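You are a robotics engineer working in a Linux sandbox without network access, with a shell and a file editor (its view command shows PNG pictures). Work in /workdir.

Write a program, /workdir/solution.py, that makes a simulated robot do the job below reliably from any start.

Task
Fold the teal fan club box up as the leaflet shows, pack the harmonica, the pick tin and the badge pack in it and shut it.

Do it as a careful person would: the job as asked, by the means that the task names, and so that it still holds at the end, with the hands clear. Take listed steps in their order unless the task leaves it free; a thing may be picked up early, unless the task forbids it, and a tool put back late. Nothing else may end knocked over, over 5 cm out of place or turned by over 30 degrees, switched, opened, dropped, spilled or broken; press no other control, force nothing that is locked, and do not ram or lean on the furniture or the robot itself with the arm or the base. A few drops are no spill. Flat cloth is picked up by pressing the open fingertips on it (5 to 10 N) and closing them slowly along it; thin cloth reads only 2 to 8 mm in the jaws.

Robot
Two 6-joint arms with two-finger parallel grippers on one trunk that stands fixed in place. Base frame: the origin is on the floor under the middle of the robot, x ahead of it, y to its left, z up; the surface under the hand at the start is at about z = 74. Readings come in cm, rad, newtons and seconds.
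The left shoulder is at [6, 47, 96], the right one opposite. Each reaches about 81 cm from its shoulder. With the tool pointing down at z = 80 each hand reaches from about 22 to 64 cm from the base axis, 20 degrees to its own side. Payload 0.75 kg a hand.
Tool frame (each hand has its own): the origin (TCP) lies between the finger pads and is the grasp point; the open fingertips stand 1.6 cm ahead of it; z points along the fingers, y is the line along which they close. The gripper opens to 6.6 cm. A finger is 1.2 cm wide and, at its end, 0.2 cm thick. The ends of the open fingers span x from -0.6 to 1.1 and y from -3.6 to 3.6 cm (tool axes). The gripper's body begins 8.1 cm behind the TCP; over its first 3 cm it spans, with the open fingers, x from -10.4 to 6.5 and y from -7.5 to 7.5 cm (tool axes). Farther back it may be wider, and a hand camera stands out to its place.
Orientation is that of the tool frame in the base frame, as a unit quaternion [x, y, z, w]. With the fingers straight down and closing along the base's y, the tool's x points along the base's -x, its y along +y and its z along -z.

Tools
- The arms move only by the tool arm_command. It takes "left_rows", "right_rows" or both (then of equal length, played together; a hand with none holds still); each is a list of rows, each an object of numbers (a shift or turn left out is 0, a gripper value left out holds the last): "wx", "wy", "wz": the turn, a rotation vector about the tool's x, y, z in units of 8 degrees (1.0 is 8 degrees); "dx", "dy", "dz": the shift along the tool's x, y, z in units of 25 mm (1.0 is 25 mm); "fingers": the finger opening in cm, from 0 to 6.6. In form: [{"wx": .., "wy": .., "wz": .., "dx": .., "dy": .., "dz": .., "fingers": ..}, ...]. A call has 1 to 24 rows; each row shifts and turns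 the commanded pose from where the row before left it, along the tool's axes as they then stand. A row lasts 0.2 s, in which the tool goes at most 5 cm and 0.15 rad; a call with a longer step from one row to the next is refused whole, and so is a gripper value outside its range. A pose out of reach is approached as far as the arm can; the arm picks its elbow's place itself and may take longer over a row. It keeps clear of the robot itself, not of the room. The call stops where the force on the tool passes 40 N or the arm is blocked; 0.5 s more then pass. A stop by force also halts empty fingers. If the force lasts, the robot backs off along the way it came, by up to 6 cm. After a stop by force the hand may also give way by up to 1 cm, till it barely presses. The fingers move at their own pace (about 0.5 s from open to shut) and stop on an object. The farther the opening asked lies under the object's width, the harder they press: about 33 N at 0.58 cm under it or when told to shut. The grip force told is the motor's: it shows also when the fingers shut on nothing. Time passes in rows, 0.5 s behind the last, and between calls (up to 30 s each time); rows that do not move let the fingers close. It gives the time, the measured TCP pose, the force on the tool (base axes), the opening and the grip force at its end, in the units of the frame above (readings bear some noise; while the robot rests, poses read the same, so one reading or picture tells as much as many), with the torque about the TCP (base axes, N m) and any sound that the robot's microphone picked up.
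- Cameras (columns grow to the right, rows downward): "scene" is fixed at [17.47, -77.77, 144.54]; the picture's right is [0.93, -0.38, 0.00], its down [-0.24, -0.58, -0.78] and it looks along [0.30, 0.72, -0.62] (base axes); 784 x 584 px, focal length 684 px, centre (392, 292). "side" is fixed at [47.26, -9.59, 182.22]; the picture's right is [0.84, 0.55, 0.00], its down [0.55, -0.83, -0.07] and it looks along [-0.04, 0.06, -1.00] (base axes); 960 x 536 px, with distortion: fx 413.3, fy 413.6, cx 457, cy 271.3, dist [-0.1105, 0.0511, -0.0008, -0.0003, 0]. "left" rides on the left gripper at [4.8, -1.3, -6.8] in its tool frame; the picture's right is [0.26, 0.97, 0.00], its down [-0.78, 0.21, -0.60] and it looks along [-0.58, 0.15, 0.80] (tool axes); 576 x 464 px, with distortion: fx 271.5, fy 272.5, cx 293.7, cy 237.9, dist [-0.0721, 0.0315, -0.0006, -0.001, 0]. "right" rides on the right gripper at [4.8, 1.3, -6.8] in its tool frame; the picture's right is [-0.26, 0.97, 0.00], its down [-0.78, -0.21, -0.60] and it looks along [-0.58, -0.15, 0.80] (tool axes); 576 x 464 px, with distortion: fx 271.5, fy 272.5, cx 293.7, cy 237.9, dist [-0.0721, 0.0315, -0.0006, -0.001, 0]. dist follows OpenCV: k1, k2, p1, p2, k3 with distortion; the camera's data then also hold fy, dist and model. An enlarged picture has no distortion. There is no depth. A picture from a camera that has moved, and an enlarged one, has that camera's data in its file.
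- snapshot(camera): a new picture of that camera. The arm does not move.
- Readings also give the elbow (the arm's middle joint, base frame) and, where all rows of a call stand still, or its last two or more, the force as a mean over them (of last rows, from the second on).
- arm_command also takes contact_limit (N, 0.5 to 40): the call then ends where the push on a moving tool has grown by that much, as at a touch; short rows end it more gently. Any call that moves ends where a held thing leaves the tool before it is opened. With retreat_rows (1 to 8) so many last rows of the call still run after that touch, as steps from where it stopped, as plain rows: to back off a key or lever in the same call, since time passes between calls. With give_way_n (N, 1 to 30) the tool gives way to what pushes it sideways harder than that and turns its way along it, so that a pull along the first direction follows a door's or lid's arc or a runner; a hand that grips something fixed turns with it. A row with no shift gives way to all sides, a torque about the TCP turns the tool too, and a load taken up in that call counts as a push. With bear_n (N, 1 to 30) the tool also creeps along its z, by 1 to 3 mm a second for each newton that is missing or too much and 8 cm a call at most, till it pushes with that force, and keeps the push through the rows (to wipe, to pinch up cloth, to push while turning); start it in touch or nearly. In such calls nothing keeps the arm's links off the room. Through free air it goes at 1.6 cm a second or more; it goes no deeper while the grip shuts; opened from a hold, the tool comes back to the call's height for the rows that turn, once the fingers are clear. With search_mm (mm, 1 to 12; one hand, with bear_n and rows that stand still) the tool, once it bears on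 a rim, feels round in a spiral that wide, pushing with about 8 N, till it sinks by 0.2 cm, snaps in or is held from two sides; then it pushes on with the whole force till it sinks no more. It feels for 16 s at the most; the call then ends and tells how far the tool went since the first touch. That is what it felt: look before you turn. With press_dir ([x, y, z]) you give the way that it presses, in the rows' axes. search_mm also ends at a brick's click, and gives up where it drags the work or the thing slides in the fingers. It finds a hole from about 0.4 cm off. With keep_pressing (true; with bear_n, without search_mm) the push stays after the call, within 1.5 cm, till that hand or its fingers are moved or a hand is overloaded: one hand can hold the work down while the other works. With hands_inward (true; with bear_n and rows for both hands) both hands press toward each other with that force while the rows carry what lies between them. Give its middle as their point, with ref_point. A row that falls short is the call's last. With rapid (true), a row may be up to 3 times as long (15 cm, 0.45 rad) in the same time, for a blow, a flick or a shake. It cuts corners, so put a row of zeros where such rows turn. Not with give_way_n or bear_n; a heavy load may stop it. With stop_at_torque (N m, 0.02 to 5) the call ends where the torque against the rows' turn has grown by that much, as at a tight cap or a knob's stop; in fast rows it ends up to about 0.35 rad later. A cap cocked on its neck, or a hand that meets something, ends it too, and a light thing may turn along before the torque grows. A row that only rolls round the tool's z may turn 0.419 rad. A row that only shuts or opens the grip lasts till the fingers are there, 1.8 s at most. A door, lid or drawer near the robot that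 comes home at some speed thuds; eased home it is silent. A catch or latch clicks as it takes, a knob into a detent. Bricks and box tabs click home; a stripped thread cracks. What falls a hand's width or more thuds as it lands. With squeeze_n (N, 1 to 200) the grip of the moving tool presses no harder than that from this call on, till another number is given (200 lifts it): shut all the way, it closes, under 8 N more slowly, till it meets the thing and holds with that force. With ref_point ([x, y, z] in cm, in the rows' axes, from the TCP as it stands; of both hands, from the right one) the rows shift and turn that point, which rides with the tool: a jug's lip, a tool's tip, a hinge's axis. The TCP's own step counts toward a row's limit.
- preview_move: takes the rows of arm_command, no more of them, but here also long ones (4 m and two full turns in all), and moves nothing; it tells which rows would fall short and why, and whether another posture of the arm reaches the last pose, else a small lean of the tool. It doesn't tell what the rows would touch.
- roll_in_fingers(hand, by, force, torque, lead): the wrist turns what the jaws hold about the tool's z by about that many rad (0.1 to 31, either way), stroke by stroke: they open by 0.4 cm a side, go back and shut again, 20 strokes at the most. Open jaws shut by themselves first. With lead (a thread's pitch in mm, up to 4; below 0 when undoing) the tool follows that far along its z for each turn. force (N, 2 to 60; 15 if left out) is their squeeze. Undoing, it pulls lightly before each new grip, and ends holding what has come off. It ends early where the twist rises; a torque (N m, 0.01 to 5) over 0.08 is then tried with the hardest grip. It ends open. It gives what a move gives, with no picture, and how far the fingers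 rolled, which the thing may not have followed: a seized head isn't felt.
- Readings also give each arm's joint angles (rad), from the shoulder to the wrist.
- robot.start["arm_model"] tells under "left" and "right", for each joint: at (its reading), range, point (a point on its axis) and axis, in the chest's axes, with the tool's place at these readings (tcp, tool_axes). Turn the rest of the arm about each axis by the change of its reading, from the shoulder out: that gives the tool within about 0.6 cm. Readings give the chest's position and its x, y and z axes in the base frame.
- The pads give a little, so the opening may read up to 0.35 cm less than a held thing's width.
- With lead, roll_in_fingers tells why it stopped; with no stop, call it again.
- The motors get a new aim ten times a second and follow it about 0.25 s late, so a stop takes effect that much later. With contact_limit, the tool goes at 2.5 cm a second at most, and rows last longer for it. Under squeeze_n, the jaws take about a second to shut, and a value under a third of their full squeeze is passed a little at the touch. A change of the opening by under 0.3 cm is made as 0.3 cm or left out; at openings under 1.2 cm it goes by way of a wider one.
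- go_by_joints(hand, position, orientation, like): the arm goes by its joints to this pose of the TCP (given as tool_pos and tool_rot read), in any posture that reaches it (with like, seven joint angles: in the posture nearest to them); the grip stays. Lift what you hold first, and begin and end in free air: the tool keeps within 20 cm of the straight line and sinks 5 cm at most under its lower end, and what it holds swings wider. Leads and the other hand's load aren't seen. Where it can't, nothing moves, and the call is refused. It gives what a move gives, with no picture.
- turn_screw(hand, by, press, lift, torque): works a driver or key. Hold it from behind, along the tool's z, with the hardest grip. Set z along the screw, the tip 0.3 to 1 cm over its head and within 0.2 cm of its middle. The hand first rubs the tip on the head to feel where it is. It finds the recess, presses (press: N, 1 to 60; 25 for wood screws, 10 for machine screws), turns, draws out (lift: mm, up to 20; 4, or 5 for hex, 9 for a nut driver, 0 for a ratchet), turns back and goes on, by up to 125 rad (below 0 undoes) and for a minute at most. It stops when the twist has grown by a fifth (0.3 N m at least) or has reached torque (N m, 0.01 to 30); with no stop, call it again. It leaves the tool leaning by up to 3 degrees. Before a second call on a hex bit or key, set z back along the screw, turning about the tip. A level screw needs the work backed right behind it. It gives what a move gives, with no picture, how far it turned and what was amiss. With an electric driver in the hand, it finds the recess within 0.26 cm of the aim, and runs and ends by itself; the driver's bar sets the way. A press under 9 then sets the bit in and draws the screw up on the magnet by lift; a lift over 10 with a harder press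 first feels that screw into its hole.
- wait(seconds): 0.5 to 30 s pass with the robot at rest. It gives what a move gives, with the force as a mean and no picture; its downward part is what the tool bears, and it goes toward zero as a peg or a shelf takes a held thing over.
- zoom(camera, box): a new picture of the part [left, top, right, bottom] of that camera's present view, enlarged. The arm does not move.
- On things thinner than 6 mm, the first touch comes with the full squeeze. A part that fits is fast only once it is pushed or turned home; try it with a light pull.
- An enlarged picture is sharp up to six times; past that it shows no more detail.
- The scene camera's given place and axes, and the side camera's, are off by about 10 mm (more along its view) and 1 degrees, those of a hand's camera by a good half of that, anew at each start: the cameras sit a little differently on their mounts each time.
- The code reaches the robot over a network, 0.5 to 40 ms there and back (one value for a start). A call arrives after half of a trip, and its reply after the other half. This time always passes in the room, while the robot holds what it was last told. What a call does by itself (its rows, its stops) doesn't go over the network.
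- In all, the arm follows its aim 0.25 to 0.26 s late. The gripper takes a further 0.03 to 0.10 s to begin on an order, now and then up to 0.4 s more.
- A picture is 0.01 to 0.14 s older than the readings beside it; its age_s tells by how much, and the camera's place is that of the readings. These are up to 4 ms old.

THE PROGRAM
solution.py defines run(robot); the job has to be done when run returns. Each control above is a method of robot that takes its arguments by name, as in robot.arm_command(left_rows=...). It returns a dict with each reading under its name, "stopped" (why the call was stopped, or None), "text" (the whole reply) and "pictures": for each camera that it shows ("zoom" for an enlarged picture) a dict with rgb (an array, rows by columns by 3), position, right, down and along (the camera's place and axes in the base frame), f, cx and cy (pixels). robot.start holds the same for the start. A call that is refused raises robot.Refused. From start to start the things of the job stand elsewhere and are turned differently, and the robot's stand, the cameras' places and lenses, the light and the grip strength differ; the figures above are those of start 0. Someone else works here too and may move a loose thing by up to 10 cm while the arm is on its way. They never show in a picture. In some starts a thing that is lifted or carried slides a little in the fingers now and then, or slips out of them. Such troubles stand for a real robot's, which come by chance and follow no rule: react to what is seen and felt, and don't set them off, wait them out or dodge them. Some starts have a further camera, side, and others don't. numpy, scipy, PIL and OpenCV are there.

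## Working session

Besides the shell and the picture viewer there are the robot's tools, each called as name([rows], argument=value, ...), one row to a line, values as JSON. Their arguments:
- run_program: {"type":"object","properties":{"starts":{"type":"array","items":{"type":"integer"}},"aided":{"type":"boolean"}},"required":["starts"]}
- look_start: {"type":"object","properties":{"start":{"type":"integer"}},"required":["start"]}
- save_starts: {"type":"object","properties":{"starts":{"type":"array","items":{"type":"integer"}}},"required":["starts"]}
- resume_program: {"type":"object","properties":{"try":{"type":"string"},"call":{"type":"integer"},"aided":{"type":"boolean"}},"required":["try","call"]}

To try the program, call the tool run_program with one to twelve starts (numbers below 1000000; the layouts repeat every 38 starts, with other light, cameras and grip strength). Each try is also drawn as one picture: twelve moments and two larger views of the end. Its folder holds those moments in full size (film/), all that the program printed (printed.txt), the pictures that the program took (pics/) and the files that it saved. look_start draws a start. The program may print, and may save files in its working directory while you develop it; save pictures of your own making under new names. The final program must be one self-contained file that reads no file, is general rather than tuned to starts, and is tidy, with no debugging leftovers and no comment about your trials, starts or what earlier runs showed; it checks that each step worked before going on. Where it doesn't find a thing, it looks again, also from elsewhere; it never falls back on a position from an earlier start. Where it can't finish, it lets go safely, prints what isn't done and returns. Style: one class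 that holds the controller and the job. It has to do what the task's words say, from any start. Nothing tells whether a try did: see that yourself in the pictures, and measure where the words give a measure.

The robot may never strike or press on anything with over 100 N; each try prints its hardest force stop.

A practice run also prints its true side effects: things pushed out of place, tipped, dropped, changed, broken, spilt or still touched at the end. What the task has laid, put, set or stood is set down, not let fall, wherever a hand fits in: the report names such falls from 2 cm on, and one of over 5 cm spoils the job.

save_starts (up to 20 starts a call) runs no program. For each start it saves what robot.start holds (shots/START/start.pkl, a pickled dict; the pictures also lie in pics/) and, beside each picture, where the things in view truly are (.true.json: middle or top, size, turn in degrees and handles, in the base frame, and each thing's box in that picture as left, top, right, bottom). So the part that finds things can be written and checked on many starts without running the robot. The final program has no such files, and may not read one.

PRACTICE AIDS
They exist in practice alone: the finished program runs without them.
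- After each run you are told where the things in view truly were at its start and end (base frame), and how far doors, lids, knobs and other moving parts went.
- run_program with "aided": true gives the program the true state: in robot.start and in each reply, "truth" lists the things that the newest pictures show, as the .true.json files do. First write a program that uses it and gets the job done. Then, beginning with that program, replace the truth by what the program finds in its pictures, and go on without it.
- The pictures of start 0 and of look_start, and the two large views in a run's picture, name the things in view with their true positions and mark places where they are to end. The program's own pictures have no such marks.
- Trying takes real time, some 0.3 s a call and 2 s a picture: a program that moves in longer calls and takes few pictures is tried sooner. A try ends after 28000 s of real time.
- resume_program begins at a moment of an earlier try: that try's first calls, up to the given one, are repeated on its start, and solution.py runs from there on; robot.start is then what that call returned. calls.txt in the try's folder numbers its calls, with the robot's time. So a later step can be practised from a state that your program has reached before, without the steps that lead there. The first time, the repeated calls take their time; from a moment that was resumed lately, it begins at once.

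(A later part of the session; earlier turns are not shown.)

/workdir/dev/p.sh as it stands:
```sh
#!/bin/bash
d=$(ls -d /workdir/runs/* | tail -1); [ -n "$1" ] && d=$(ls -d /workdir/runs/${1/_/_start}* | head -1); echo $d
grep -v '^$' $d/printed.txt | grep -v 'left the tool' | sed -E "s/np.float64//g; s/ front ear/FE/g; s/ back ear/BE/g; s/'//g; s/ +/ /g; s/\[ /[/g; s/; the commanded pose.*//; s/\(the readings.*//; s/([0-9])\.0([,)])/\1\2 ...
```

```bash
cd /workdir; for s in 071_77 071_80 071_81 071_84 071_88 071_91 072_114 072_115 072_116 072_119 072_123 072_124 072_125; do echo "=== $s"; W=300 dev/p.sh $s | sed -n '/^## 15/,$p' | grep -E "^ (lid 67|tucked|lid 80)|^shut the|INJ" | sed -E 's/,?(harmonica|pick tin|badge pack): \([^)]*\)//g; s/ w [0-9.]+ [0-9.]+$//' | cut -c1-150; done
```

```text
=== 071_77
 lid 67 943 (34.8,-10.5,-1,0) {lid: 67.2} aim [-0 -0.46 8.72] is [0.1 -0.59 8.69] F [-4 -5 1.]
 tucked 945 (34.8,-10.5,-2,0) {flap: 108.0} aim [0 6.65 6.86] is [0.14 7 6.46] F [-5 7 -1.]
 lid 80 947 (35,-10.4,-3,0) {lid: 77.6,flap: 120.2} aim [-0 0.17 6.75] is [0.4 0.11 7.1 ] F [-5 -9 9.]
=== 071_80
 lid 67 907 (35.1,-10,0,0) {lid: 66.2} aim [-0 -0.46 8.72] is [0.07 -0.54 8.73] F [-2 -4 2.]
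 tucked 909 (35.1,-9.9,0,0) {flap: 100.9} aim [-0 6.65 6.86] is [0.01 7.26 6.18] F [-4 8 -1.]
 lid 80 911 (35.2,-9.9,-1,0) {lid: 78.1,flap: 119.5} aim [-0 0.17 6.75] is [0.21 0.1 7.07] F [-4 -6 8.]
=== 071_81
 lid 67 901 (35.4,-10.6,-1,0) {lid: 67.3} aim [-0 -0.46 8.72] is [0.06 -0.59 8.53] F [-4 -6 2.]
 tucked 903 (35.5,-10.6,-1,0) {flap: 100.1} aim [0 6.65 6.86] is [0.31 7.18 6.16] F [-3 8 -0.]
 lid 80 905 (35.7,-10.4,-2,0) {lid: 78.6,flap: 111.8} aim [-0 0.17 6.75] is [0.43 0.15 7.02] F [-2 -5 5.]
=== 071_84
 lid 67 925 (35.1,-9.8,0,0) {lid: 66.8} aim [-0 -0.46 8.72] is [0.16 -0.52 8.69] F [-4 -5 1.]
 tucked 927 (35.2,-9.8,0,0) {flap: 101.8} aim [0 6.65 6.86] is [0.01 7.21 6.08] F [-5 7 -1.]
 lid 80 929 (35.3,-9.7,0,0) {back: 88.8,lid: 80,flap: 115.3} aim [-0 0.17 6.75] is [0.34 -0.01 6.98] F [-4 -7 8.]
=== 071_88
 lid 67 902 (36.1,-10.3,-2,0) {lid: 67.3} aim [-0 -0.46 8.72] is [0.11 -0.54 8.65] F [-5 -6 2.]
 tucked 904 (36.2,-10.3,-2,0) {flap: 102.3} aim [0 6.65 6.86] is [0.01 7.17 6.29] F [-5 7 0.]
 lid 80 906 (36.3,-10.1,-2,0) {back: 89,lid: 79.3,flap: 115.4} aim [-0 0.17 6.75] is [0.33 0.11 7.05] F [-4 -7 8.]
=== 071_91
 lid 67 821 (35,-9.5,0,0) {lid: 66.3} aim [-0 -0.46 8.72] is [0.04 -0.57 8.69] F [-4 -6 1.]
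 tucked 823 (35.1,-9.4,0,0) {flap: 101.0} aim [0 6.65 6.86] is [0.21 7.32 6.01] F [-5 9 -1.]
 lid 80 825 (35.3,-9.1,0,0) {lid: 77.7,flap: 117.2} aim [-0 0.17 6.75] is [0.33 0.21 7.23] F [-2 -3 8.]
=== 072_114
 lid 67 837 (35.1,-9.8,0,0) {lid: 66.9} aim [-0 -0.46 8.72] is [0.19 -0.61 8.64] F [-3 -4 3.]
INJECTED no tuck
shut the lid: the lid does not stay shut
 lid 67 889 (35,-9.5,-1,0) {back: 85.3,lid: 74.0} aim [-0 -0.46 8.72] is [0.14 -0.43 8.59] F [-4 -4 1.]
 tucked 892 (35.4,-9.8,-2,0) {flap: 82.1} aim [0 6.65 6.86] is [0.48 7.74 5.74] F [-5 10 -4.]
 lid 80 894 (35.7,-9.6,-3,0) {back: 90.5,lid: 69.7,flap: 86.2} aim [-0 0.17 6.75] is [0.95 0.24 8.53] F [-9 -15 26.]
shut the lid: the lid does not stay shut
 lid 67 941 (35.3,-9.1,-1,0) {back: 85.3,lid: 73.5} aim [-0 -0.46 8.72] is [0.02 -0.52 8.53] F [-4 -5 1.]
 tucked 944 (35.5,-9.4,-2,0) {flap: 92.3} aim [0 6.65 6.86] is [0.38 7.58 5.98] F [-5 8 0.]
 lid 80 946 (35.7,-9.4,-3,0) {lid: 82.1,flap: 98.2} aim [-0 0.17 6.75] is [0.43 0.23 7.12] F [-1 -3 4.]
=== 072_115
 lid 67 773 (34.9,-10.1,0,0) {lid: 66.6} aim [-0 -0.46 8.72] is [0.11 -0.69 8.73] F [-3 -6 2.]
INJECTED no tuck
shut the lid: injected
 lid 67 814 (34.9,-10.1,-1,0) {back: 86.9,lid: 72.0} aim [-0 -0.46 8.72] is [0.09 -0.59 8.59] F [-3 -4 1.]
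 tucked 817 (35,-10.1,-1,0) {flap: 93.7} aim [0 6.65 6.86] is [0.29 7.44 6.13] F [-5 10 -1.]
 lid 80 819 (35.1,-10.4,-2,0) {lid: 84.3,flap: 91.6} aim [-0 0.17 6.75] is [0.3 0.13 6.78] F [-1 -3 2.]
=== 072_116
 lid 67 876 (34.4,-10.4,-2,0) {lid: 67.4} aim [-0 -0.46 8.72] is [0.16 -0.6 8.59] F [-4 -5 3.]
INJECTED no tuck
shut the lid: injected
 lid 67 917 (34.4,-10.4,-2,0) {lid: 72.9} aim [-0 -0.46 8.72] is [0.03 -0.47 8.52] F [-4 -5 1.]
 tucked 920 (34.5,-10.4,-3,0) {flap: 93.7} aim [0 6.65 6.86] is [0.13 7.42 6.03] F [-6 9 0.]
 lid 80 922 (34.5,-10.9,-4,0) {lid: 84.4,flap: 91.6} aim [-0 0.17 6.75] is [0.2 0.22 6.84] F [-3 -4 4.]
=== 072_119
 lid 67 933 (35.3,-9.8,1,0) {lid: 66.3} aim [-0 -0.46 8.72] is [0.16 -0.54 8.59] F [-4 -5 2.]
INJECTED no tuck
shut the lid: injected
 lid 67 976 (35.4,-9.8,1,0) {lid: 72.3} aim [-0 -0.46 8.72] is [0 -0.48 8.56] F [-4 -5 1.]
 tucked 979 (35.6,-9.9,0,0) {flap: 90.9} aim [0 6.65 6.86] is [0.31 7.31 6.14] F [-5 9 -1.]
 lid 80 981 (35.6,-10.4,-1,0) {back: 86.7,lid: 84.1} aim [-0 0.17 6.75] is [0.21 0.05 6.72] F [-3 -6 3.]
=== 072_123
 lid 67 1009 (34.8,-10.3,-1,0) {lid: 66.1} aim [-0 -0.46 8.72] is [0.16 -0.55 8.71] F [-4 -4 3.]
 tucked 1012 (34.9,-10.2,-1,0) {flap: 99.1} aim [0 6.65 6.86] is [0.1 7.29 6.08] F [-6 8 -2.]
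shut the lid: INJECTED at tucked
 lid 67 1050 (35.1,-10.2,-1,0) {lid: 66.4} aim [-0 -0.46 8.72] is [0.06 -0.55 8.71] F [-3 -4 2.]
 tucked 1053 (35.3,-10.2,-2,0) {flap: 90.3} aim [0 6.65 6.86] is [0.35 7.55 5.75] F [-4 10 -2.]
 lid 80 1055 (35.6,-9.8,-2,0) {back: 89,lid: 78.3,flap: 109.3} aim [-0 0.17 6.75] is [0.57 0.2 7.17] F [-1 -4 7.]
=== 072_124
shut the lid: INJECTED at lid 40
 lid 67 1196 (35.2,-9.2,2,0) {lid: 65.9} aim [-0 -0.46 8.72] is [0.03 -0.33 8.76] F [-4 -5 1.]
 tucked 1199 (35.3,-9.8,2,0) {back: 85.5,lid: 73.3,flap: 93.5} aim [0 6.65 6.86] is [0.18 7.02 6.33] F [-3 8 1.]
 lid 80 1201 (35.3,-9.9,1,0) {lid: 83.1,flap: 96.0} aim [-0 0.17 6.75] is [0.13 0.33 6.98] F [-2 -5 4.]
=== 072_125
 lid 67 951 (35.3,-9.2,2,0) {lid: 67.1} aim [-0 -0.46 8.72] is [0.13 -0.58 8.61] F [-4 -5 1.]
 tucked 954 (35.3,-9.3,2,0) {flap: 103.2} aim [-0 6.65 6.86] is [0.12 7.16 6.38] F [-3 7 -2.]
 lid 80 956 (35.5,-9,2,0) {lid: 78.2,flap: 119.2} aim [-0 0.17 6.75] is [0.34 0.15 7.17] F [-5 -6 8.]
shut the lid: INJECTED at press 0
 lid 67 1013 None aim [-0 -0.46 8.72] is [0.06 -0.45 8.63] F [-4 -5 0.]
 tucked 1016 None aim [0 6.65 6.86] is [0.08 6.7 6.71] F [-4 5 2.]
 lid 80 1018 None aim [-0 0.17 6.75] is [0.08 0.17 6.69] F [-4 -3 1.]
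```

```bash
cd /workdir && wc src/*.py && cat src/c_job.py | sed -n 1,330p
```

```text
  406  2368 17707 src/a_geom.py
  501  3010 27294 src/b_core.py
  949  5521 48464 src/c_job.py
 1856 10899 93465 total

    # ------------------------------------------------------------ looking

    def look(self, camera):
        """Correct the estimate by a picture; where that is unclear, the scene camera has to bear the estimate out."""
        picture, before = self.snap(camera), self.state[:2].copy()
        if not self.correct(picture):
            if not self.correct(self.snap("scene"), search=False) or np.linalg.norm(self.state[:2] - before) > 1.5:
                raise Hitch("the box is not as expected")
        return picture

    def tip(self, hand, side=0):
        """Box-frame place of the fingertip on that side of the tool, or of the point between both."""
        return carry(inverse(self.box()) @ self.tool(hand), (0.25, side * self.width(hand) / 2, TIP))

    def clear_height(self, start, end):
        """The height at which a TCP passes over the card from one place to another."""
        own = self.frames()[EDGE_PANEL]
        card = np.einsum("nij,nj->ni", own[:, :3, :3], EDGE_PLACE) + own[:, :3, 3]
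        gaps = np.linalg.norm(card[:, None, :2] - np.linspace(start, end, 12)[:, :2], axis=2).min(1)
        return np.max(card[gaps < 7, 2] + 2.2, initial=TABLE + 9) + TIP

    def hop(self, hand, pose, fingers=None):
        """Go to a pose by way of a height that is clear of the box."""
        way = [self.tool(hand), pose.copy()]
        height = self.clear_height(way[0][:3, 3], pose[:3, 3])
        if np.linalg.norm(way[0][:2, 3] - pose[:2, 3]) < 1 and abs(rotvec(way[0][:3, :3] @ pose[:3, :3].T)).max() < 0.1:
            way = []
        else:
            self.learnt[hand] = np.zeros((2, 6))
        for point in way:
            point[2, 3] = max(point[2, 3], height)
        self.move(hand, way + [pose], fingers=fingers, rest=1)

    def park(self, hand):
        sign = 1 if hand == "left" else -1
        home, high = frame(attitude((0, 0), -20 * sign), (30, 32 * sign, 100)), self.tool(hand)
        if np.linalg.norm(high[:3, 3] - home[:3, 3]) > 3:
            high[2, 3] = max(high[2, 3], TABLE + 16, self.clear_height(high[:3, 3], home[:3, 3]))
            self.move(hand, [high, home])
            self.synchronise(hand)

    def inspect(self, hand, spot, spin, lean=(0, 0), height=11):
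        self.hop(hand, self.place((*spot, height), lean, spin), OPEN)
        return self.look(hand)

    def measure(self, hand, names, views):
        """Look from one view (spot, spin, lean, height) after another till these folds have been seen."""
        for spot, spin, lean, height in views:
            if self.reaches(hand, self.place((*spot, height), lean, spin)):
                self.inspect(hand, spot, spin, lean, height)
                if max(map(self.doubt, names), default=0) < 4:
                    return True
        return False

    def reaching_lean(self, hand, spot):
        """The lean with which a hand reaches a spot of the box."""
        away = (carry(self.box(), (*spot, 0)) - self.arms[hand]["points"][0])[:2] @ self.box()[:2, :2]
        return unit(away) * np.clip(2 * (np.linalg.norm(away) - 47), 0, 28)

    def survey(self, panel, names):
        """See a panel from several sides, with either hand, till these folds have been seen."""
        middle = carry(self.frames()[NAMES.index(panel)], (*PANELS[panel][3].mean(0), 0))
        height, middle = self.clear_height(middle, middle) - TABLE + 1, carry(inverse(self.box()), middle)[:2]
        for hand, other in (HANDS[::-1], HANDS):
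            self.park(other)
            spots = [(middle + 2 * polar(spin), spin) for spin in (-90, 90, 0, 180, 45, -45)]
            if self.measure(hand, names, [(spot, spin, self.reaching_lean(hand, spot), height) for spot, spin in spots]):
                return True
        return False

    def overlook(self):
        """A picture of the right camera from high above the box."""
        view = frame(attitude((-10, 0), 0), (np.clip(self.state[0] - 6, 30, 40), np.clip(self.state[1], -30, -8), 103))
        self.move("right", [view], fingers=OPEN, rest=2)
        return self.snap("right")

    def study(self, hand, views):
        """Learn an arm's errors by seeing the box from several postures."""
        x, y = self.state[:2]
        for ahead, aside, z, lean, spin in views:
            pose = frame(attitude(lean, spin), (np.clip(x + ahead, 30, 42), y + aside, z))
            if self.reaches(hand, pose):
                self.move(hand, [pose], fingers=OPEN, rest=2)
                self.look(hand)
        self.sight_fingers(self.snap(hand))

    def find_blank(self):
        pictures = [self.label(name, self.robot.start["pictures"][name]) for name in self.fixed_cameras + list(HANDS)]
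        self.locate_box(pictures, 40, 84)
        for picture in pictures:
            self.correct(picture)
        for hand in HANDS:
            self.synchronise(hand)

    def study_right(self):
        self.park("left")
        self.study("right", [(-6, -6, 88, (0, 0), 0), (-6, 4, 86, (15, 15), -60), (-4, -12, 84, (25, -10), 40),
                             (-8, -2, 84, (-10, 20), 110), (-4, -14, 88, (0, 0), 170), (-8, 6, 83, (0, 30), 60)])

    def study_left(self):
        self.bring(40, -21)
        self.park("right")
        self.study("left", [(-8, 22, 90, (5, -10), -50), (-4, 20, 87, (25, -20), 20), (-8, 18, 86, (0, -35), -100),
                            (-8, 20, 88, (15, -15), -170), (-8, 16, 85, (30, -25), -50)])
        self.park("left")

    # ------------------------------------------------------------ holding and moving the box

    def bear_on(self, hand, pose, press):
        """Come down onto the card with the tool at pose, and bear on it."""
        self.move(hand, [frame(origin=0.6 * Z) @ pose], pace=1.5, rest=1)
        self.settle(hand, 0.15)
        self.pin(hand, pose, press)

    def hold_down(self, hand, spot, lean, spin):
        """Pin the box to the table with the shut fingers, as hard as the force limit safely allows."""
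        if not self.holding[hand]:
            self.hop(hand, self.place((*spot, 6), lean, spin), 0)
            self.look(hand)
            self.bear_on(hand, self.place((*spot, 0.25), lean, spin), 10)
            pose, press = self.holding[hand]
            self.pin(hand, pose, press + np.clip(27 - self.load(hand), -5, 12))

    def lift_off(self, hand, height=8):
        pose = self.tool(hand)
        self.move(hand, [frame(origin=0.6 * Z) @ pose], pace=0.5)
        self.move(hand, [frame(origin=height * Z) @ pose])

    def draw_back(self, hand, length=8):
        self.move(hand, [self.tool(hand) @ frame(origin=-length * Z)], 1.5)

    def slide(self, goal):
        """Press the open right fingertips on the floor and slide the blank near a place."""
        for attempt in range(6):
            lean = self.reaching_lean("right", (0, -4))
            self.inspect("right", (0, -4), 90, lean, 7)
            start, way = self.state[BOX].copy(), goal - self.state[:2]
            self.note("slide")
            if np.linalg.norm(way) < 2 + attempt / 2:
                return
            hold = self.place((0, -4, 0.15), lean, 90)
            self.bear_on("right", hold, 8)
            landed = self.tool("right")[:2, 3]
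            shares = np.linspace(0, 1, 9)[1:, None] ** (1, 0.6 if way[1] < 0 else 1.6)
            self.move("right", [frame(origin=(*share * way, 0)) @ hold for share in shares], 1.0,
                      press=8, push=6 * unit(way) @ self.box()[:2, :2], rest=1, may_stop=True)
            self.state[:2] = start[:2] + self.tool("right")[:2, 3] - landed
            self.note("slid")
            self.loosen_box(1.2, 5)
            self.lift_off("right", 4)
        raise Hitch("the blank could not be slid into reach")

    def panel(self, name, angles):
        """A panel's frame within the box frame, with some fold angles changed."""
        state = self.state.copy()
        for crease, angle in angles.items():
            state[3 + CREASES.index(crease)] = angle
        return inverse(self.box()) @ self.frames(state)[NAMES.index(name)]

    def on_panel(self, name, angles, point, spin):
        """The pose in which the jaws lie along a panel, the fingertips at a point of the flat blank."""
        upright = rot(PANELS[name][2], -90) @ attitude((0, 0), spin)
        return self.box() @ self.panel(name, angles) @ frame(upright, (*point, 0)) @ frame(origin=(-0.25, 0, -TIP))

    def on_side(self, name, beyond=0):
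        """The right hand's pose on a standing side; once the front wall is locked, that is quite upright."""
        return self.on_panel(name, {name: (90.5 if self.clicks else 87) + beyond}, (SIGN[name] * 10.5, -0.5), 90)

    def pinch_side(self, name, squeeze):
        """From just above a standing side, take it between the right jaws.  Gives the pose in the box frame."""
        hold = self.on_side(name)
        self.move("right", [hold], 1.5, rest=1)
        self.settle("right")
        self.grip("right", 0, 6, squeeze_n=squeeze)
        return inverse(self.box()) @ hold

    def view_side(self, name):
        self.hop("right", frame(origin=6 * Z) @ self.on_side(name), OPEN)
        self.look("right")

    def steer(self, goal, name):
        """Pinch a standing side with the right hand and bring the box to a place."""
        for attempt in range(6):
            self.view_side(name)
            start = self.state[BOX].copy()
            if (abs(goal - start) < np.multiply((0.8, 0.8, 2.5), 1 + attempt / 3)).all():
                return
            hold = self.pinch_side(name, 25)
            shares = np.linspace(0, 1, 9)[1:, None] ** (1, 0.6 if goal[1] < start[1] else 1.6, 1)
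            self.move("right", [self.box(start + share * (goal - start)) @ hold for share in shares], 1.0, rest=2)
            self.settle("right", 0.2)
            self.note("steered")
            self.state[BOX] = goal
            self.loosen_box(0.8, 3)
            self.grip("right", 4)
            self.lift_off("right", 5)
        raise Hitch("the box could not be brought into reach")

    def bring(self, x, y):
        """Bring the box to a place where the hands can work on it; once a side stands, square to the robot."""
        if (abs((x, y, 0) - self.state[BOX]) < (1.3, 1.3, 4)).all():
            return
        for hand in HANDS:
            if self.holding[hand]:
                self.lift_off(hand, 9)
        self.park("left")
        standing = [name for name in SIDES if self.fold(name) > 55]
        if standing:
            self.steer(np.array([x, y, 0]), standing[0])
        else:
            self.slide(np.array([x, y]))

    # ------------------------------------------------------------ folding with one hand

    def astride(self, spot, out, spin, roll, width):
        """The pose with the inner fingertip on a spot; a positive roll lifts the finger that lies towards out."""
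        inner = -np.sign(polar(spin + 90) @ out)
        part = (0.25, inner * (width / 2 + 0.25 * (roll > 0)), TIP)
        return self.place((*(spot - 0.25 * (roll > 0) * out), self.ground - 0.004 * max(roll, 0)), roll * out, spin, part)

    def land_astride(self, spot, out, spin, tilt, opening, aside=0):
        """Set one right fingertip on the card and the other beyond the panel that is to be folded."""
        def above(height):
            return frame(origin=height * Z) @ self.astride(spot + aside * out, out, spin, tilt, opening)

        self.ground = 0.15
        self.hop("right", above(4 + 2 * aside), opening)
        self.look("right")
        if aside:
            self.move("right", [above(2.5)], 1.5)
        self.bear_on("right", self.astride(spot, out, spin, tilt, opening), 10)
        self.ground = np.clip(self.tip("right", -np.sign(polar(spin + 90) @ out))[2], -0.4, 0.5)

    def bear_astride(self, spot, out, spin, roll, width, pace, fingers=None, inward=4, **options):
        """Move astride while the inner fingertip pins the card, and keep the push well under the force limit."""
        arrived = self.move("right", [self.astride(spot, out, spin, roll, width)], pace, fingers, 1,
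                            press=10, push=-inward * out, firm=True, may_stop=True, **options)
        self.ground += np.clip((self.load("right") - 21) / 45, -0.15, 0.25) if arrived else 0.2

    def pinch_and_roll(self, out, spin, span, angle, most, limit):
        """Shut the jaws on a panel's edge, roll about the inner fingertip and let go.  Gives the angle reached."""
        inner = -np.sign(polar(spin + 90) @ out)
        opening, squeeze = (span - 0.5) * (angle < 4), 6 if angle < 25 else 12
        self.grip("right", opening, 7, squeeze_n=squeeze)
        self.note("closed")
        spot, width = self.tip("right", inner)[:2], self.width("right")
        if self.squeeze("right") < 2 or width < 0.12:
            return None
        angle = 82 if width < 1 else max(angle + 6, np.degrees(np.arccos(min(1, width / span))))
        roll = np.clip(limit - angle, 5, most)
        inward = 12 if out[0] > 0 else 4  # a roll that takes the shoulder back thrusts the fingers outward
        self.bear_astride(spot, out, spin, 0, width, 0.8, inward=inward)
        self.grip("right", opening, 2, squeeze_n=squeeze + 3)
        self.bear_astride(spot, out, spin, roll, width, 0.8, inward=inward)
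        self.note("rolled")
        if self.squeeze("right") < 2 or self.width("right") < 0.12:
            angle = None
        spot, width = self.tip("right", inner)[:2] + 0.25 * out, self.width("right")
        wide = min(OPEN, max(width + 1, span * polar(springback((angle or 0) + roll))[0] + 1.5))
        self.move("right", [self.astride(spot, out, spin, roll / 2, width)], 1.2, press=8, may_stop=True)
        self.move("right", [self.astride(spot, out, spin, max(0, roll / 2 - 4), wide), self.astride(spot, out, spin, 0, wide)],
                  1.2, wide, press=8, may_stop=True)
        return angle and angle + roll

    def let_go_and_see(self, name, angle, spread, crease, out, spin):
        self.loosen_box(1.2, 3)
        self.expect(name, angle, spread)
        self.lift_off("right")
        self.synchronise("right")
        across, beyond = np.degrees(np.arctan2(out[1], out[0])), crease + 4 * out
        views = [(crease - 4 * out, spin, (0, 0), 11), (beyond, across, self.reaching_lean("right", beyond), 10)]
        self.measure("right", [name], views[::1 if angle > 45 else -1] + [(crease - 7 * out, spin, 15 * out, 11)])
        self.note("seen " + name)
        self.est()

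    def ratchet(self, name, crease, out, spin, span, goal, inset, station):
        """With the right hand alone, work a panel up off the table till it rests at about goal degrees or more."""
        for tilt in (-2.2, -2.8, -1.7, -2.2, -3.4, -2.2, -1.2, -2.8, -2.2, -4):
            if self.doubt(name) < 4 and self.fold(name) > goal - 4:
                return
            if np.linalg.norm(self.state[:2] - station) > 4:
                self.bring(*station)
            angle = self.fold(name)
            self.land_astride(crease - inset * out, out, spin, tilt * (angle < 4), min(OPEN, span + inset + 0.5))
            for most in (24, 48, 48, 48, 48)[int(angle >= 4):]:
                reached = self.pinch_and_roll(out, spin, span, angle, most, goal / 0.6 + 30)
                angle = springback(reached) if reached else angle
                if not reached or angle >= goal:
                    break
            self.grip("right", OPEN)
            self.let_go_and_see(name, angle, 14, crease, out, spin)
        raise Hitch(f"the {name} panel could not be raised")

    def crimp(self, name, crease, out, span, least):
        """With one fingertip pinning the card, bend a standing panel right over with the other, and hold it there."""
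        spot, aside = crease - 0.88 * span * out, 0.25 * span
        self.land_astride(spot, out, 90, 0, OPEN, aside)
        for roll, opening in ((6, 1.42 * span), (12, 1.28 * span), (30, 1.28 * span)):
            self.bear_astride(spot, out, 90, roll, min(OPEN, opening), 0.6, min(OPEN, opening), squeeze_n=12)
        self.note("leant")
        for opening in np.linspace(1.16 * span, least, 8):
            self.bear_astride(spot, out, 90, 30, opening, 0.3, opening, squeeze_n=12)
            self.note("crimp", "right", opening < least + 0.1)
            if self.squeeze("right") > 5 and opening < 0.75 * span:
                break
        self.dwell()
        self.ground += 0.3
        for opening in (4.5, OPEN):
            self.move("right", [self.astride(spot, out, 90, 12 * (OPEN - opening), opening)], 0.8, opening, may_stop=True)
        self.let_go_and_see(name, 78, 7, crease, out, 90)

    def stand_up(self, name, crease, span, station):
        """Fold a side or a wing till it stays nearly upright."""
        out = np.sign(crease) * (1, 0)
        for tries, good in enumerate((82, 82, 79, 77, 75) if name in SIDES else (87, 87, 86, 85, 84)):
            if self.doubt(name) < 4 and self.fold(name) > good:
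                return
            self.bring(*station)
            self.ratchet(name, crease, out, 90, span, 56, 1.1, station)
            self.crimp(name, crease, out, span, (0.47 if name in SIDES else 0.43) * span - 0.25 * min(tries, 2))
        raise Hitch(f"the {name} panel does not stay upright")

    def raise_sides(self):
        """The side that is the easier to reach comes first; by it the box is then turned square."""
        for name in SIDES[::1 if self.state[2] > 12 else -1]:
            x = 40 if name == "near" else 36 + 0.12 * max(0, -self.state[2])
            self.stand_up(name, np.array([8.15 * SIGN[name], 0]), 5.0, (x, -21.5))

    def raise_wing(self, side):
```

```bash
cd /workdir && sed -n 330,640p src/c_job.py
```

```text
    def raise_wing(self, side):
        self.stand_up(side + " wing", np.array([7.82 * SIGN[side], -21.5]), 4.05, (40.5, -11))

    def crease_inner_wall(self):
        self.bring(40, -21)
        self.ratchet("inner", np.array([0.5, 14.32]), Y[:2], 0, 4.78, 48, 0.3, (40, -21))

    def crease_flap(self):
        self.bring(40.5, -11)
        self.ratchet("flap", np.array([0, -29.8]), -Y[:2], 0, 4.15, 55, 1.1, (40.5, -11))

    def straighten(self, name):
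        """Pinch a side and bring it back upright."""
        self.view_side(name)
        self.pinch_side(name, 15)
        self.move("right", [self.on_side(name, 12)], 0.8, rest=2)
        self.grip("right", 3)
        self.lift_off("right", 7)
        self.note("straight")
        self.loosen_box(0.4, 1.5)
        self.expect(name, 81, 4)

    # ------------------------------------------------------------ folding with both hands

    def touching(self, panel, point, depth, lean, spin, finger=0, opening=0):
        """The pose in which the last depth cm of a finger (0: both, shut) touch a panel's outer face, the tip over point."""
        normal = attitude(lean, spin).T @ panel[:3, 2]
        corners = np.array([(a * (0.5 + 0.37 * t), b, -t) for t in (0, depth) for a in (-1, 1)
                            for b in (np.multiply((0.1 * t, 0.2 + 0.44 * t), finger) if finger else
                                      np.multiply((-1, 1), 0.2 + 0.44 * t))])
        return self.place(carry(panel, (*point, -HALF - (corners @ normal).max())), lean, spin,
                          (0.25, finger * opening / 2, TIP))

    def fold_ear(self, side, end):
        """Push an ear round with one fingertip, low down so that its side stays upright."""
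        name, sign, way, opening = f"{side} {end} ear", SIGN[side], SIGN[end], 3.4
        if end == "back":
            hand, tries, rest = "right", (141, 146, 150), 60
            views = [((sign * 5, -5), -90, (0, 12), 11), ((sign * 2, -3), -90, (10 * sign, 12), 11)]
        else:
            hand, tries, rest = "left", (143, 147, 151), 52
            views = [((sign * 5, 13), 20, (15, -28), 11), ((sign * 3, 15), 90, (15, -28), 11)]

        def at(angle):
            stretch = np.interp(angle, (35, 85), (0, 1)) * (name == "far front ear")
            return self.touching(self.panel(name, {name: angle}), (sign * (9.0 + stretch), way * 12.7), 2.5,
                                 (15 * stretch, -34 * way), -90 * way + sign * way * np.clip(angle - 100, 0, 33), sign * way, opening)

        for last in tries:
            first = self.fold(name)
            aside = 1.8 * self.box()[:3, :3] @ (polar(first) * (sign, way) @ [X, Y])
            self.hop(hand, frame(origin=8 * Z + aside) @ at(first), opening)
            self.look(hand)
            self.move(hand, [frame(origin=5 * Z + aside) @ at(first)], 1.5, rest=1)
            self.settle(hand, 0.2)
            self.move(hand, [frame(origin=aside) @ at(first)], 1.5, rest=1)
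            self.move(hand, [at(angle) for angle in np.linspace(first, last, 13)], 1.0, rest=1)
            self.dwell()
            self.note("pushed", hand)
            self.move(hand, [at(angle) for angle in np.linspace(last, 45, 5)[1:]], 1.5)
            self.lift_off(hand, 7)
            self.loosen_box(0.3, 1.5)
            self.expect(name, 55, 20)
            self.expect(side, self.fold(side), 3)
            seen = self.measure(hand, [name], views)
            self.note("ear", hand)
            self.est()
            if seen and self.fold(name) > rest:
                return
        raise Hitch(f"the {name} does not stay folded in")

    def fold_ears(self, end):
        """One hand pins the box while the other folds both ears at one end."""
        if end == "back":
            self.bring(39, -20)
            self.hop("right", self.place((0, -10, 14), (0, 10), -90))
            self.hold_down("left", (0, 11.2), (12, -30), 0)
        else:
            self.bring(35.5, -20)
            self.hold_down("right", (0, -4), (0, 20), -90)
        for side in SIDES:
            if self.doubt(f"{side} {end} ear") > 4 or self.fold(f"{side} {end} ear") < 70:
                self.fold_ear(side, end)
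        self.lift_off("left" if end == "back" else "right", 9)
        self.park("left")

    def jaw(self, v, w, lean, opening, side):
        """The left hand's pose, jaws across the front wall, with the inner (side -1) or outer fingertip at v, w."""
        return self.place((0, v, w), (0, -lean), 0, (0.25, side * opening / 2, TIP))

    def raise_front(self):
        """Take the inner wall by its faces and lift the front wall with it, then push that upright from behind."""
        def on_arc(front):
            return (8.66, 0) + 5.66 * polar(front) + 2.8 * polar(54)

        self.bring(35.5, -20)
        self.hold_down("right", (0, -3), (0, 25), -90)
        self.hop("left", self.jaw(*on_arc(0) + 8 * polar(54), 36, 0, 0), OPEN)
        self.look("left")
        self.move("left", [self.jaw(*on_arc(0), 36, 0, 0)], 1.2, 5.4, 1)
        self.grip("left", 0, 6, squeeze_n=14)
        self.note("pinched", "left")
        self.move("left", [self.jaw(*on_arc(front), 36, 0, 0) for front in range(10, 61, 10)], 0.8, rest=1)
        self.note("lifted", "left")
        arc = [self.jaw(*(8.66, 0) + 4.0 * polar(angle), 36, OPEN, 1) for angle in range(15, 106, 10)]
        self.grip("left", 3, 1)
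        self.move("left", [self.jaw(v, w, 36, OPEN, 1) for v, w in ((17.5, 4), (17, 1.4), (14.5, 0.8))], 1.2, OPEN)
        self.move("left", arc, 1.0, rest=1)
        self.note("up", "left")
        self.move("left", arc[:1:-1] + [self.jaw(*(8.66, 0) + 16 * polar(42), 36, OPEN, 1)], 1.5)
        self.lift_off("right", 4)
        self.expect("front", 45, 12)
        self.expect("inner", self.fold("inner"), 10)
        self.expect("top", 2, 2)
        for side in SIDES:
            self.expect(side, self.fold(side) - 4, 6)
            self.expect(side + " front ear", 82, 4)
        seen = self.measure("left", ["front", "inner"], [((-3, 19), 0, (15, -25), 11), ((3, 19), 90, (10, -25), 11)])
        self.note("raised", "left")
        self.est()
        if not seen or self.fold("front") < 30:
            raise Hitch("the front wall does not stay up")

    def roll_inner_wall(self):
        """Roll the inner wall over the ears with one left fingertip, while the other stays behind the front wall."""
        def spot(top, inner):
            return carry(self.panel("inner", {"front": 90, "top": top, "inner": inner}), (0, 18.1, -HALF))[1:]

        def jaw(tip, lean, opening):
            return self.place((-3.6, *tip), (0, -lean), 0, (0.25, -opening / 2, TIP))

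        self.hold_down("right", (4.2, -2.5), (0, 20), -90)
        self.hop("left", jaw((17, 11), 42, 4.2), 4.2)
        self.look("left")
        self.est()
        self.move("left", [jaw((15.5, 7), 42, 4.2)], 1.0, rest=1)
        self.settle("left", 0.15)
        rise = np.interp(self.fold("top") + self.fold("inner"), (30, 90), (1.2, 0))
        sweep = (9.5, 6.7 + rise / 2), (7.6, 6.5 + rise), (6.2, 6.1 + rise), (5.7, 5.7 + rise / 2)
        self.move("left", [jaw(tip, 42, 4.2) for tip in sweep], 0.6, rest=1)
        self.note("over", "left")
        for angles in ((8, 88), (11, 100), (11, 116), (22, 120), (35, 120), (47, 121), (56, 121)):
            tip = spot(*angles)
            span = (9.2, 1.4) - tip
            lean, opening = np.clip(np.degrees(np.arctan2(-span[1], span[0])), 0, 42), min(5.3, np.linalg.norm(span))
            self.move("left", [jaw(tip, lean, opening)], 0.6, opening, 2, 3, squeeze_n=200, may_stop=True)
            self.note(f"roll {angles} over {self.tip('left', -1)[2] - tip[1]:.2f}", "left", angles in ((8, 88), (11, 100), (35, 120)))
            if self.tip("left", -1)[2] > tip[1] + 1.7:
                raise Hitch("the inner wall came to lie on the ears")
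        self.move("left", [jaw((7.75, 1.5), 0, 1.2)], 0.6, 1.2, 2, may_stop=True)
        self.expect_front(89.5, 52, 122, 2)
        self.loosen_box(0.2, 0.6)

    def expect_front(self, front, top, inner, spread):
        for name, angle in (("front", front), ("top", top), ("inner", inner)):
            self.expect(name, angle, spread)
        for side in SIDES:
            self.expect(side, 88.5 if front > 85 else 83, min(spread, 4))
            self.expect(side + " front ear", 89.6 if front > 85 else 83, min(spread, 4))

    def press_tabs(self, pinch, v, push):
        """Bear on the top of the front wall with the right hand, and thrust the pinched walls down with the left."""
        def ridge(w):
            return self.place((6.8, v, w), (-19, 13), -90)

        def stroke(depth, press):
            self.move("left", [pinch @ frame(origin=depth * Z)], 0.3, rest=2, press=press, may_stop=True)
            self.note(f"stroke {depth}", "left")

        self.move("right", [self.place((7, 3, 8), (-19, 13), -90)], fingers=OPEN, rest=2)
        self.look("right")
        self.grip("right", 0)
        for w in (7, 6.2):
            self.move("right", [ridge(w)], 1.5, rest=1)
        self.settle("right")
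        for press in (3, 12, 20):
            self.move("right", [ridge(5.1)], 0.5, rest=2, press=press, push=(0, -press / 5), may_stop=True)
            self.note(f"press {press}")
        if self.tip("right")[2] < 4.4:
            return
        self.dwell()
        for depth, press in ((1.0, push), (-0.3, 0), (1.2, push + 2)):
            if not self.clicks:
                stroke(depth, press)
        if not self.clicks:
            self.move("right", [ridge(5.1)], 0.5, rest=2, press=35, push=(0, -5), may_stop=True)
            self.note("shove")
        if self.clicks:
            self.grip("left", 3)
            self.move("right", [ridge(5.0)], 0.5, rest=2, press=20, push=(0, -4), may_stop=True)
            self.dwell()
            self.draw_back("left", 6)
            self.note("seated")

    def lock_front(self):
        """Roll the inner wall in, pinch it against the ears, and press its tabs into their slots."""
        if self.clicks:
            return
        self.bring(35, -11.5)
        for side in SIDES:
            self.straighten(side)
        self.checkpoint("straight")
        try:
            self.roll_inner_wall()
            pinch = self.place((-3.4, 8.35, 2.7), (33, 0), 0)
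            self.move("left", [pinch], 0.6, rest=2, may_stop=True)
            self.lift_off("right", 7)
            for v, squeeze, push in ((8.12, 8, 12), (7.85, 6, 13), (8.4, 10, 14), (8.1, 14, 15)):
                self.grip("left", 0, 4, squeeze_n=squeeze)
                self.pin("left", pinch, 4)
                self.note("pinched", "left")
                self.press_tabs(pinch, v, push)
                if self.clicks:
                    break
                self.draw_back("right", 3)
        finally:
            self.expect_front(*((89.5, 92, 87.5, 1.5) if self.clicks else (51, 38, 67, 4.5)))
            self.loosen_box(0.6, 1.5)
        self.withdraw()
        self.note("locked")
        if not self.clicks:
            raise Hitch("the tabs did not click into their slots")

    def raise_back(self):
        """Take the flap by its faces and swing the lid and the back wall up with it."""
        def at(back):
            flap = np.interp(back, (0, 50, 88), (first, 66, 30))
            return self.on_panel("flap", {"back": back, "lid": back / 11, "flap": flap}, (-2, -31.8), 0)

        self.bring(35, -10)
        self.park("right")
        self.hold_down("left", (0, 0), (5, -20), 0)
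        first = self.fold("flap")
        self.hop("right", at(0) @ frame(origin=-5 * Z), 4.5)
        self.look("right")
        first = self.fold("flap")
        self.move("right", [at(0)], 1.5, rest=1)
        self.settle("right")
        self.grip("right", 0, 6, squeeze_n=14)
        self.note("took")
        self.move("right", [at(back) for back in np.linspace(0, 88, 13)[1:]], 1.2, rest=1)
        self.note("up")
        self.dwell()
        self.note("lifted")
        self.move("right", [at(back) for back in np.linspace(88, 50, 5)[1:]], 1.5, rest=1)
        self.note("lowered")
        self.grip("right", 5)
        self.draw_back("right", 6)
        self.note("let go")
        self.expect("back", 33, 7)
        self.expect("lid", 15, 7)
        self.expect("flap", first - 3, 3)
        for side in SIDES:
            self.expect(side + " back ear", self.fold(side + " back ear"), 3)
        self.lift_off("left", 10)
        self.note("left off")
        seen = self.survey("lid", ["back", "lid"])
        self.note("back")
        self.est()
        if not seen or self.fold("back") + self.fold("lid") < 25:
            raise Hitch("the lid does not stay up")

    def on_lid(self, back, lid, reach=9.0):
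        """The pose in which the right fingertips hold the lid at these angles, so far from its crease."""
        lean = np.interp(back + lid, (50, 110, 160), (30, 20, 15))
        return self.touching(self.panel("lid", {"back": back, "lid": lid}), (0, -13.66 - reach), 1.8, (0, lean), -90)

    def in_front(self, v, w):
        """The pose in which the left hand reaches a point from in front of the box."""
        return self.place((0, v, w), (0, -42), 0)

    def expect_sprung(self):
        """A lid that has been swung over and is let go stands about upright."""
        for name, angle, spread in (("back", 51, 6), ("lid", 50, 6), ("flap", 48, 10)):
            self.expect(name, angle, spread)

    def lid_way(self):
        """The poses in which the right hand pushes the back wall upright and the lid over."""
        back, lid = self.fold("back"), self.fold("lid")
        if lid > 30:  # pushed at its end, a lid that is bent already would fold on and set its wings on the ears
            way = [self.place((0, v, w), (0, 35), -90) for v, w in ((-22, 4), (-13, 4), (-9.3, 4), (-9.3, 5.4))]
            return way + [self.on_lid(90, 52, reach) for reach in (2, 9)]
        start = frame(origin=-2.5 * self.box()[:3, 1]) @ self.on_lid(back, lid, 14.3)
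        return [start] + [self.on_lid(*np.maximum(angles, (back, lid)), reach) for *angles, reach in (
            (0, 0, 14.3), (50, 20, 14.3), (65, 25, 14.3), (80, 28, 14), (88, 31, 11), (90, 40, 9), (90, 47, 9))]

    def swing_lid(self):
        """Swing the lid over with the right hand, while the left bears on the front wall till the wings enter."""
        self.hop("left", self.in_front(12, 10), OPEN)
        self.look("left")
        self.move("left", [self.in_front(11, 7), self.in_front(8.3, 6.5)], 1.5, 0)
        self.bear_on("left", self.in_front(8.3, 5.3), 16)
        self.note("ridge", "left")
        start, *way = self.lid_way()
        self.hop("right", start, OPEN)
        self.expect_sprung()
        for pose in way:
            self.move("right", [pose], 1.2, rest=1)
            self.note("swing")
        self.note("lid 40")
        self.move("left", [self.in_front(v, w) for v, w in ((8.6, 6), (10.5, 5.6), (9.2, 3))], 1.0)
        self.move("right", [self.on_lid(90, angle) for angle in (54, 60, 67)], 0.6, rest=1)
        self.note("lid 67")

    def tuck_flap(self):
        """Catch the flap's edge on the back of the left fingers, push it round, and lower it behind the front wall."""
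        def under_edge(flap):
            v, w = carry(self.panel("flap", {"back": 90, "lid": 67, "flap": flap}), (0, -33.95, -HALF))[1:]
            depth = np.interp(flap, (56, 111), (1.3, 0.3))
            return v + 0.25 - 0.32 * depth, w - depth
```

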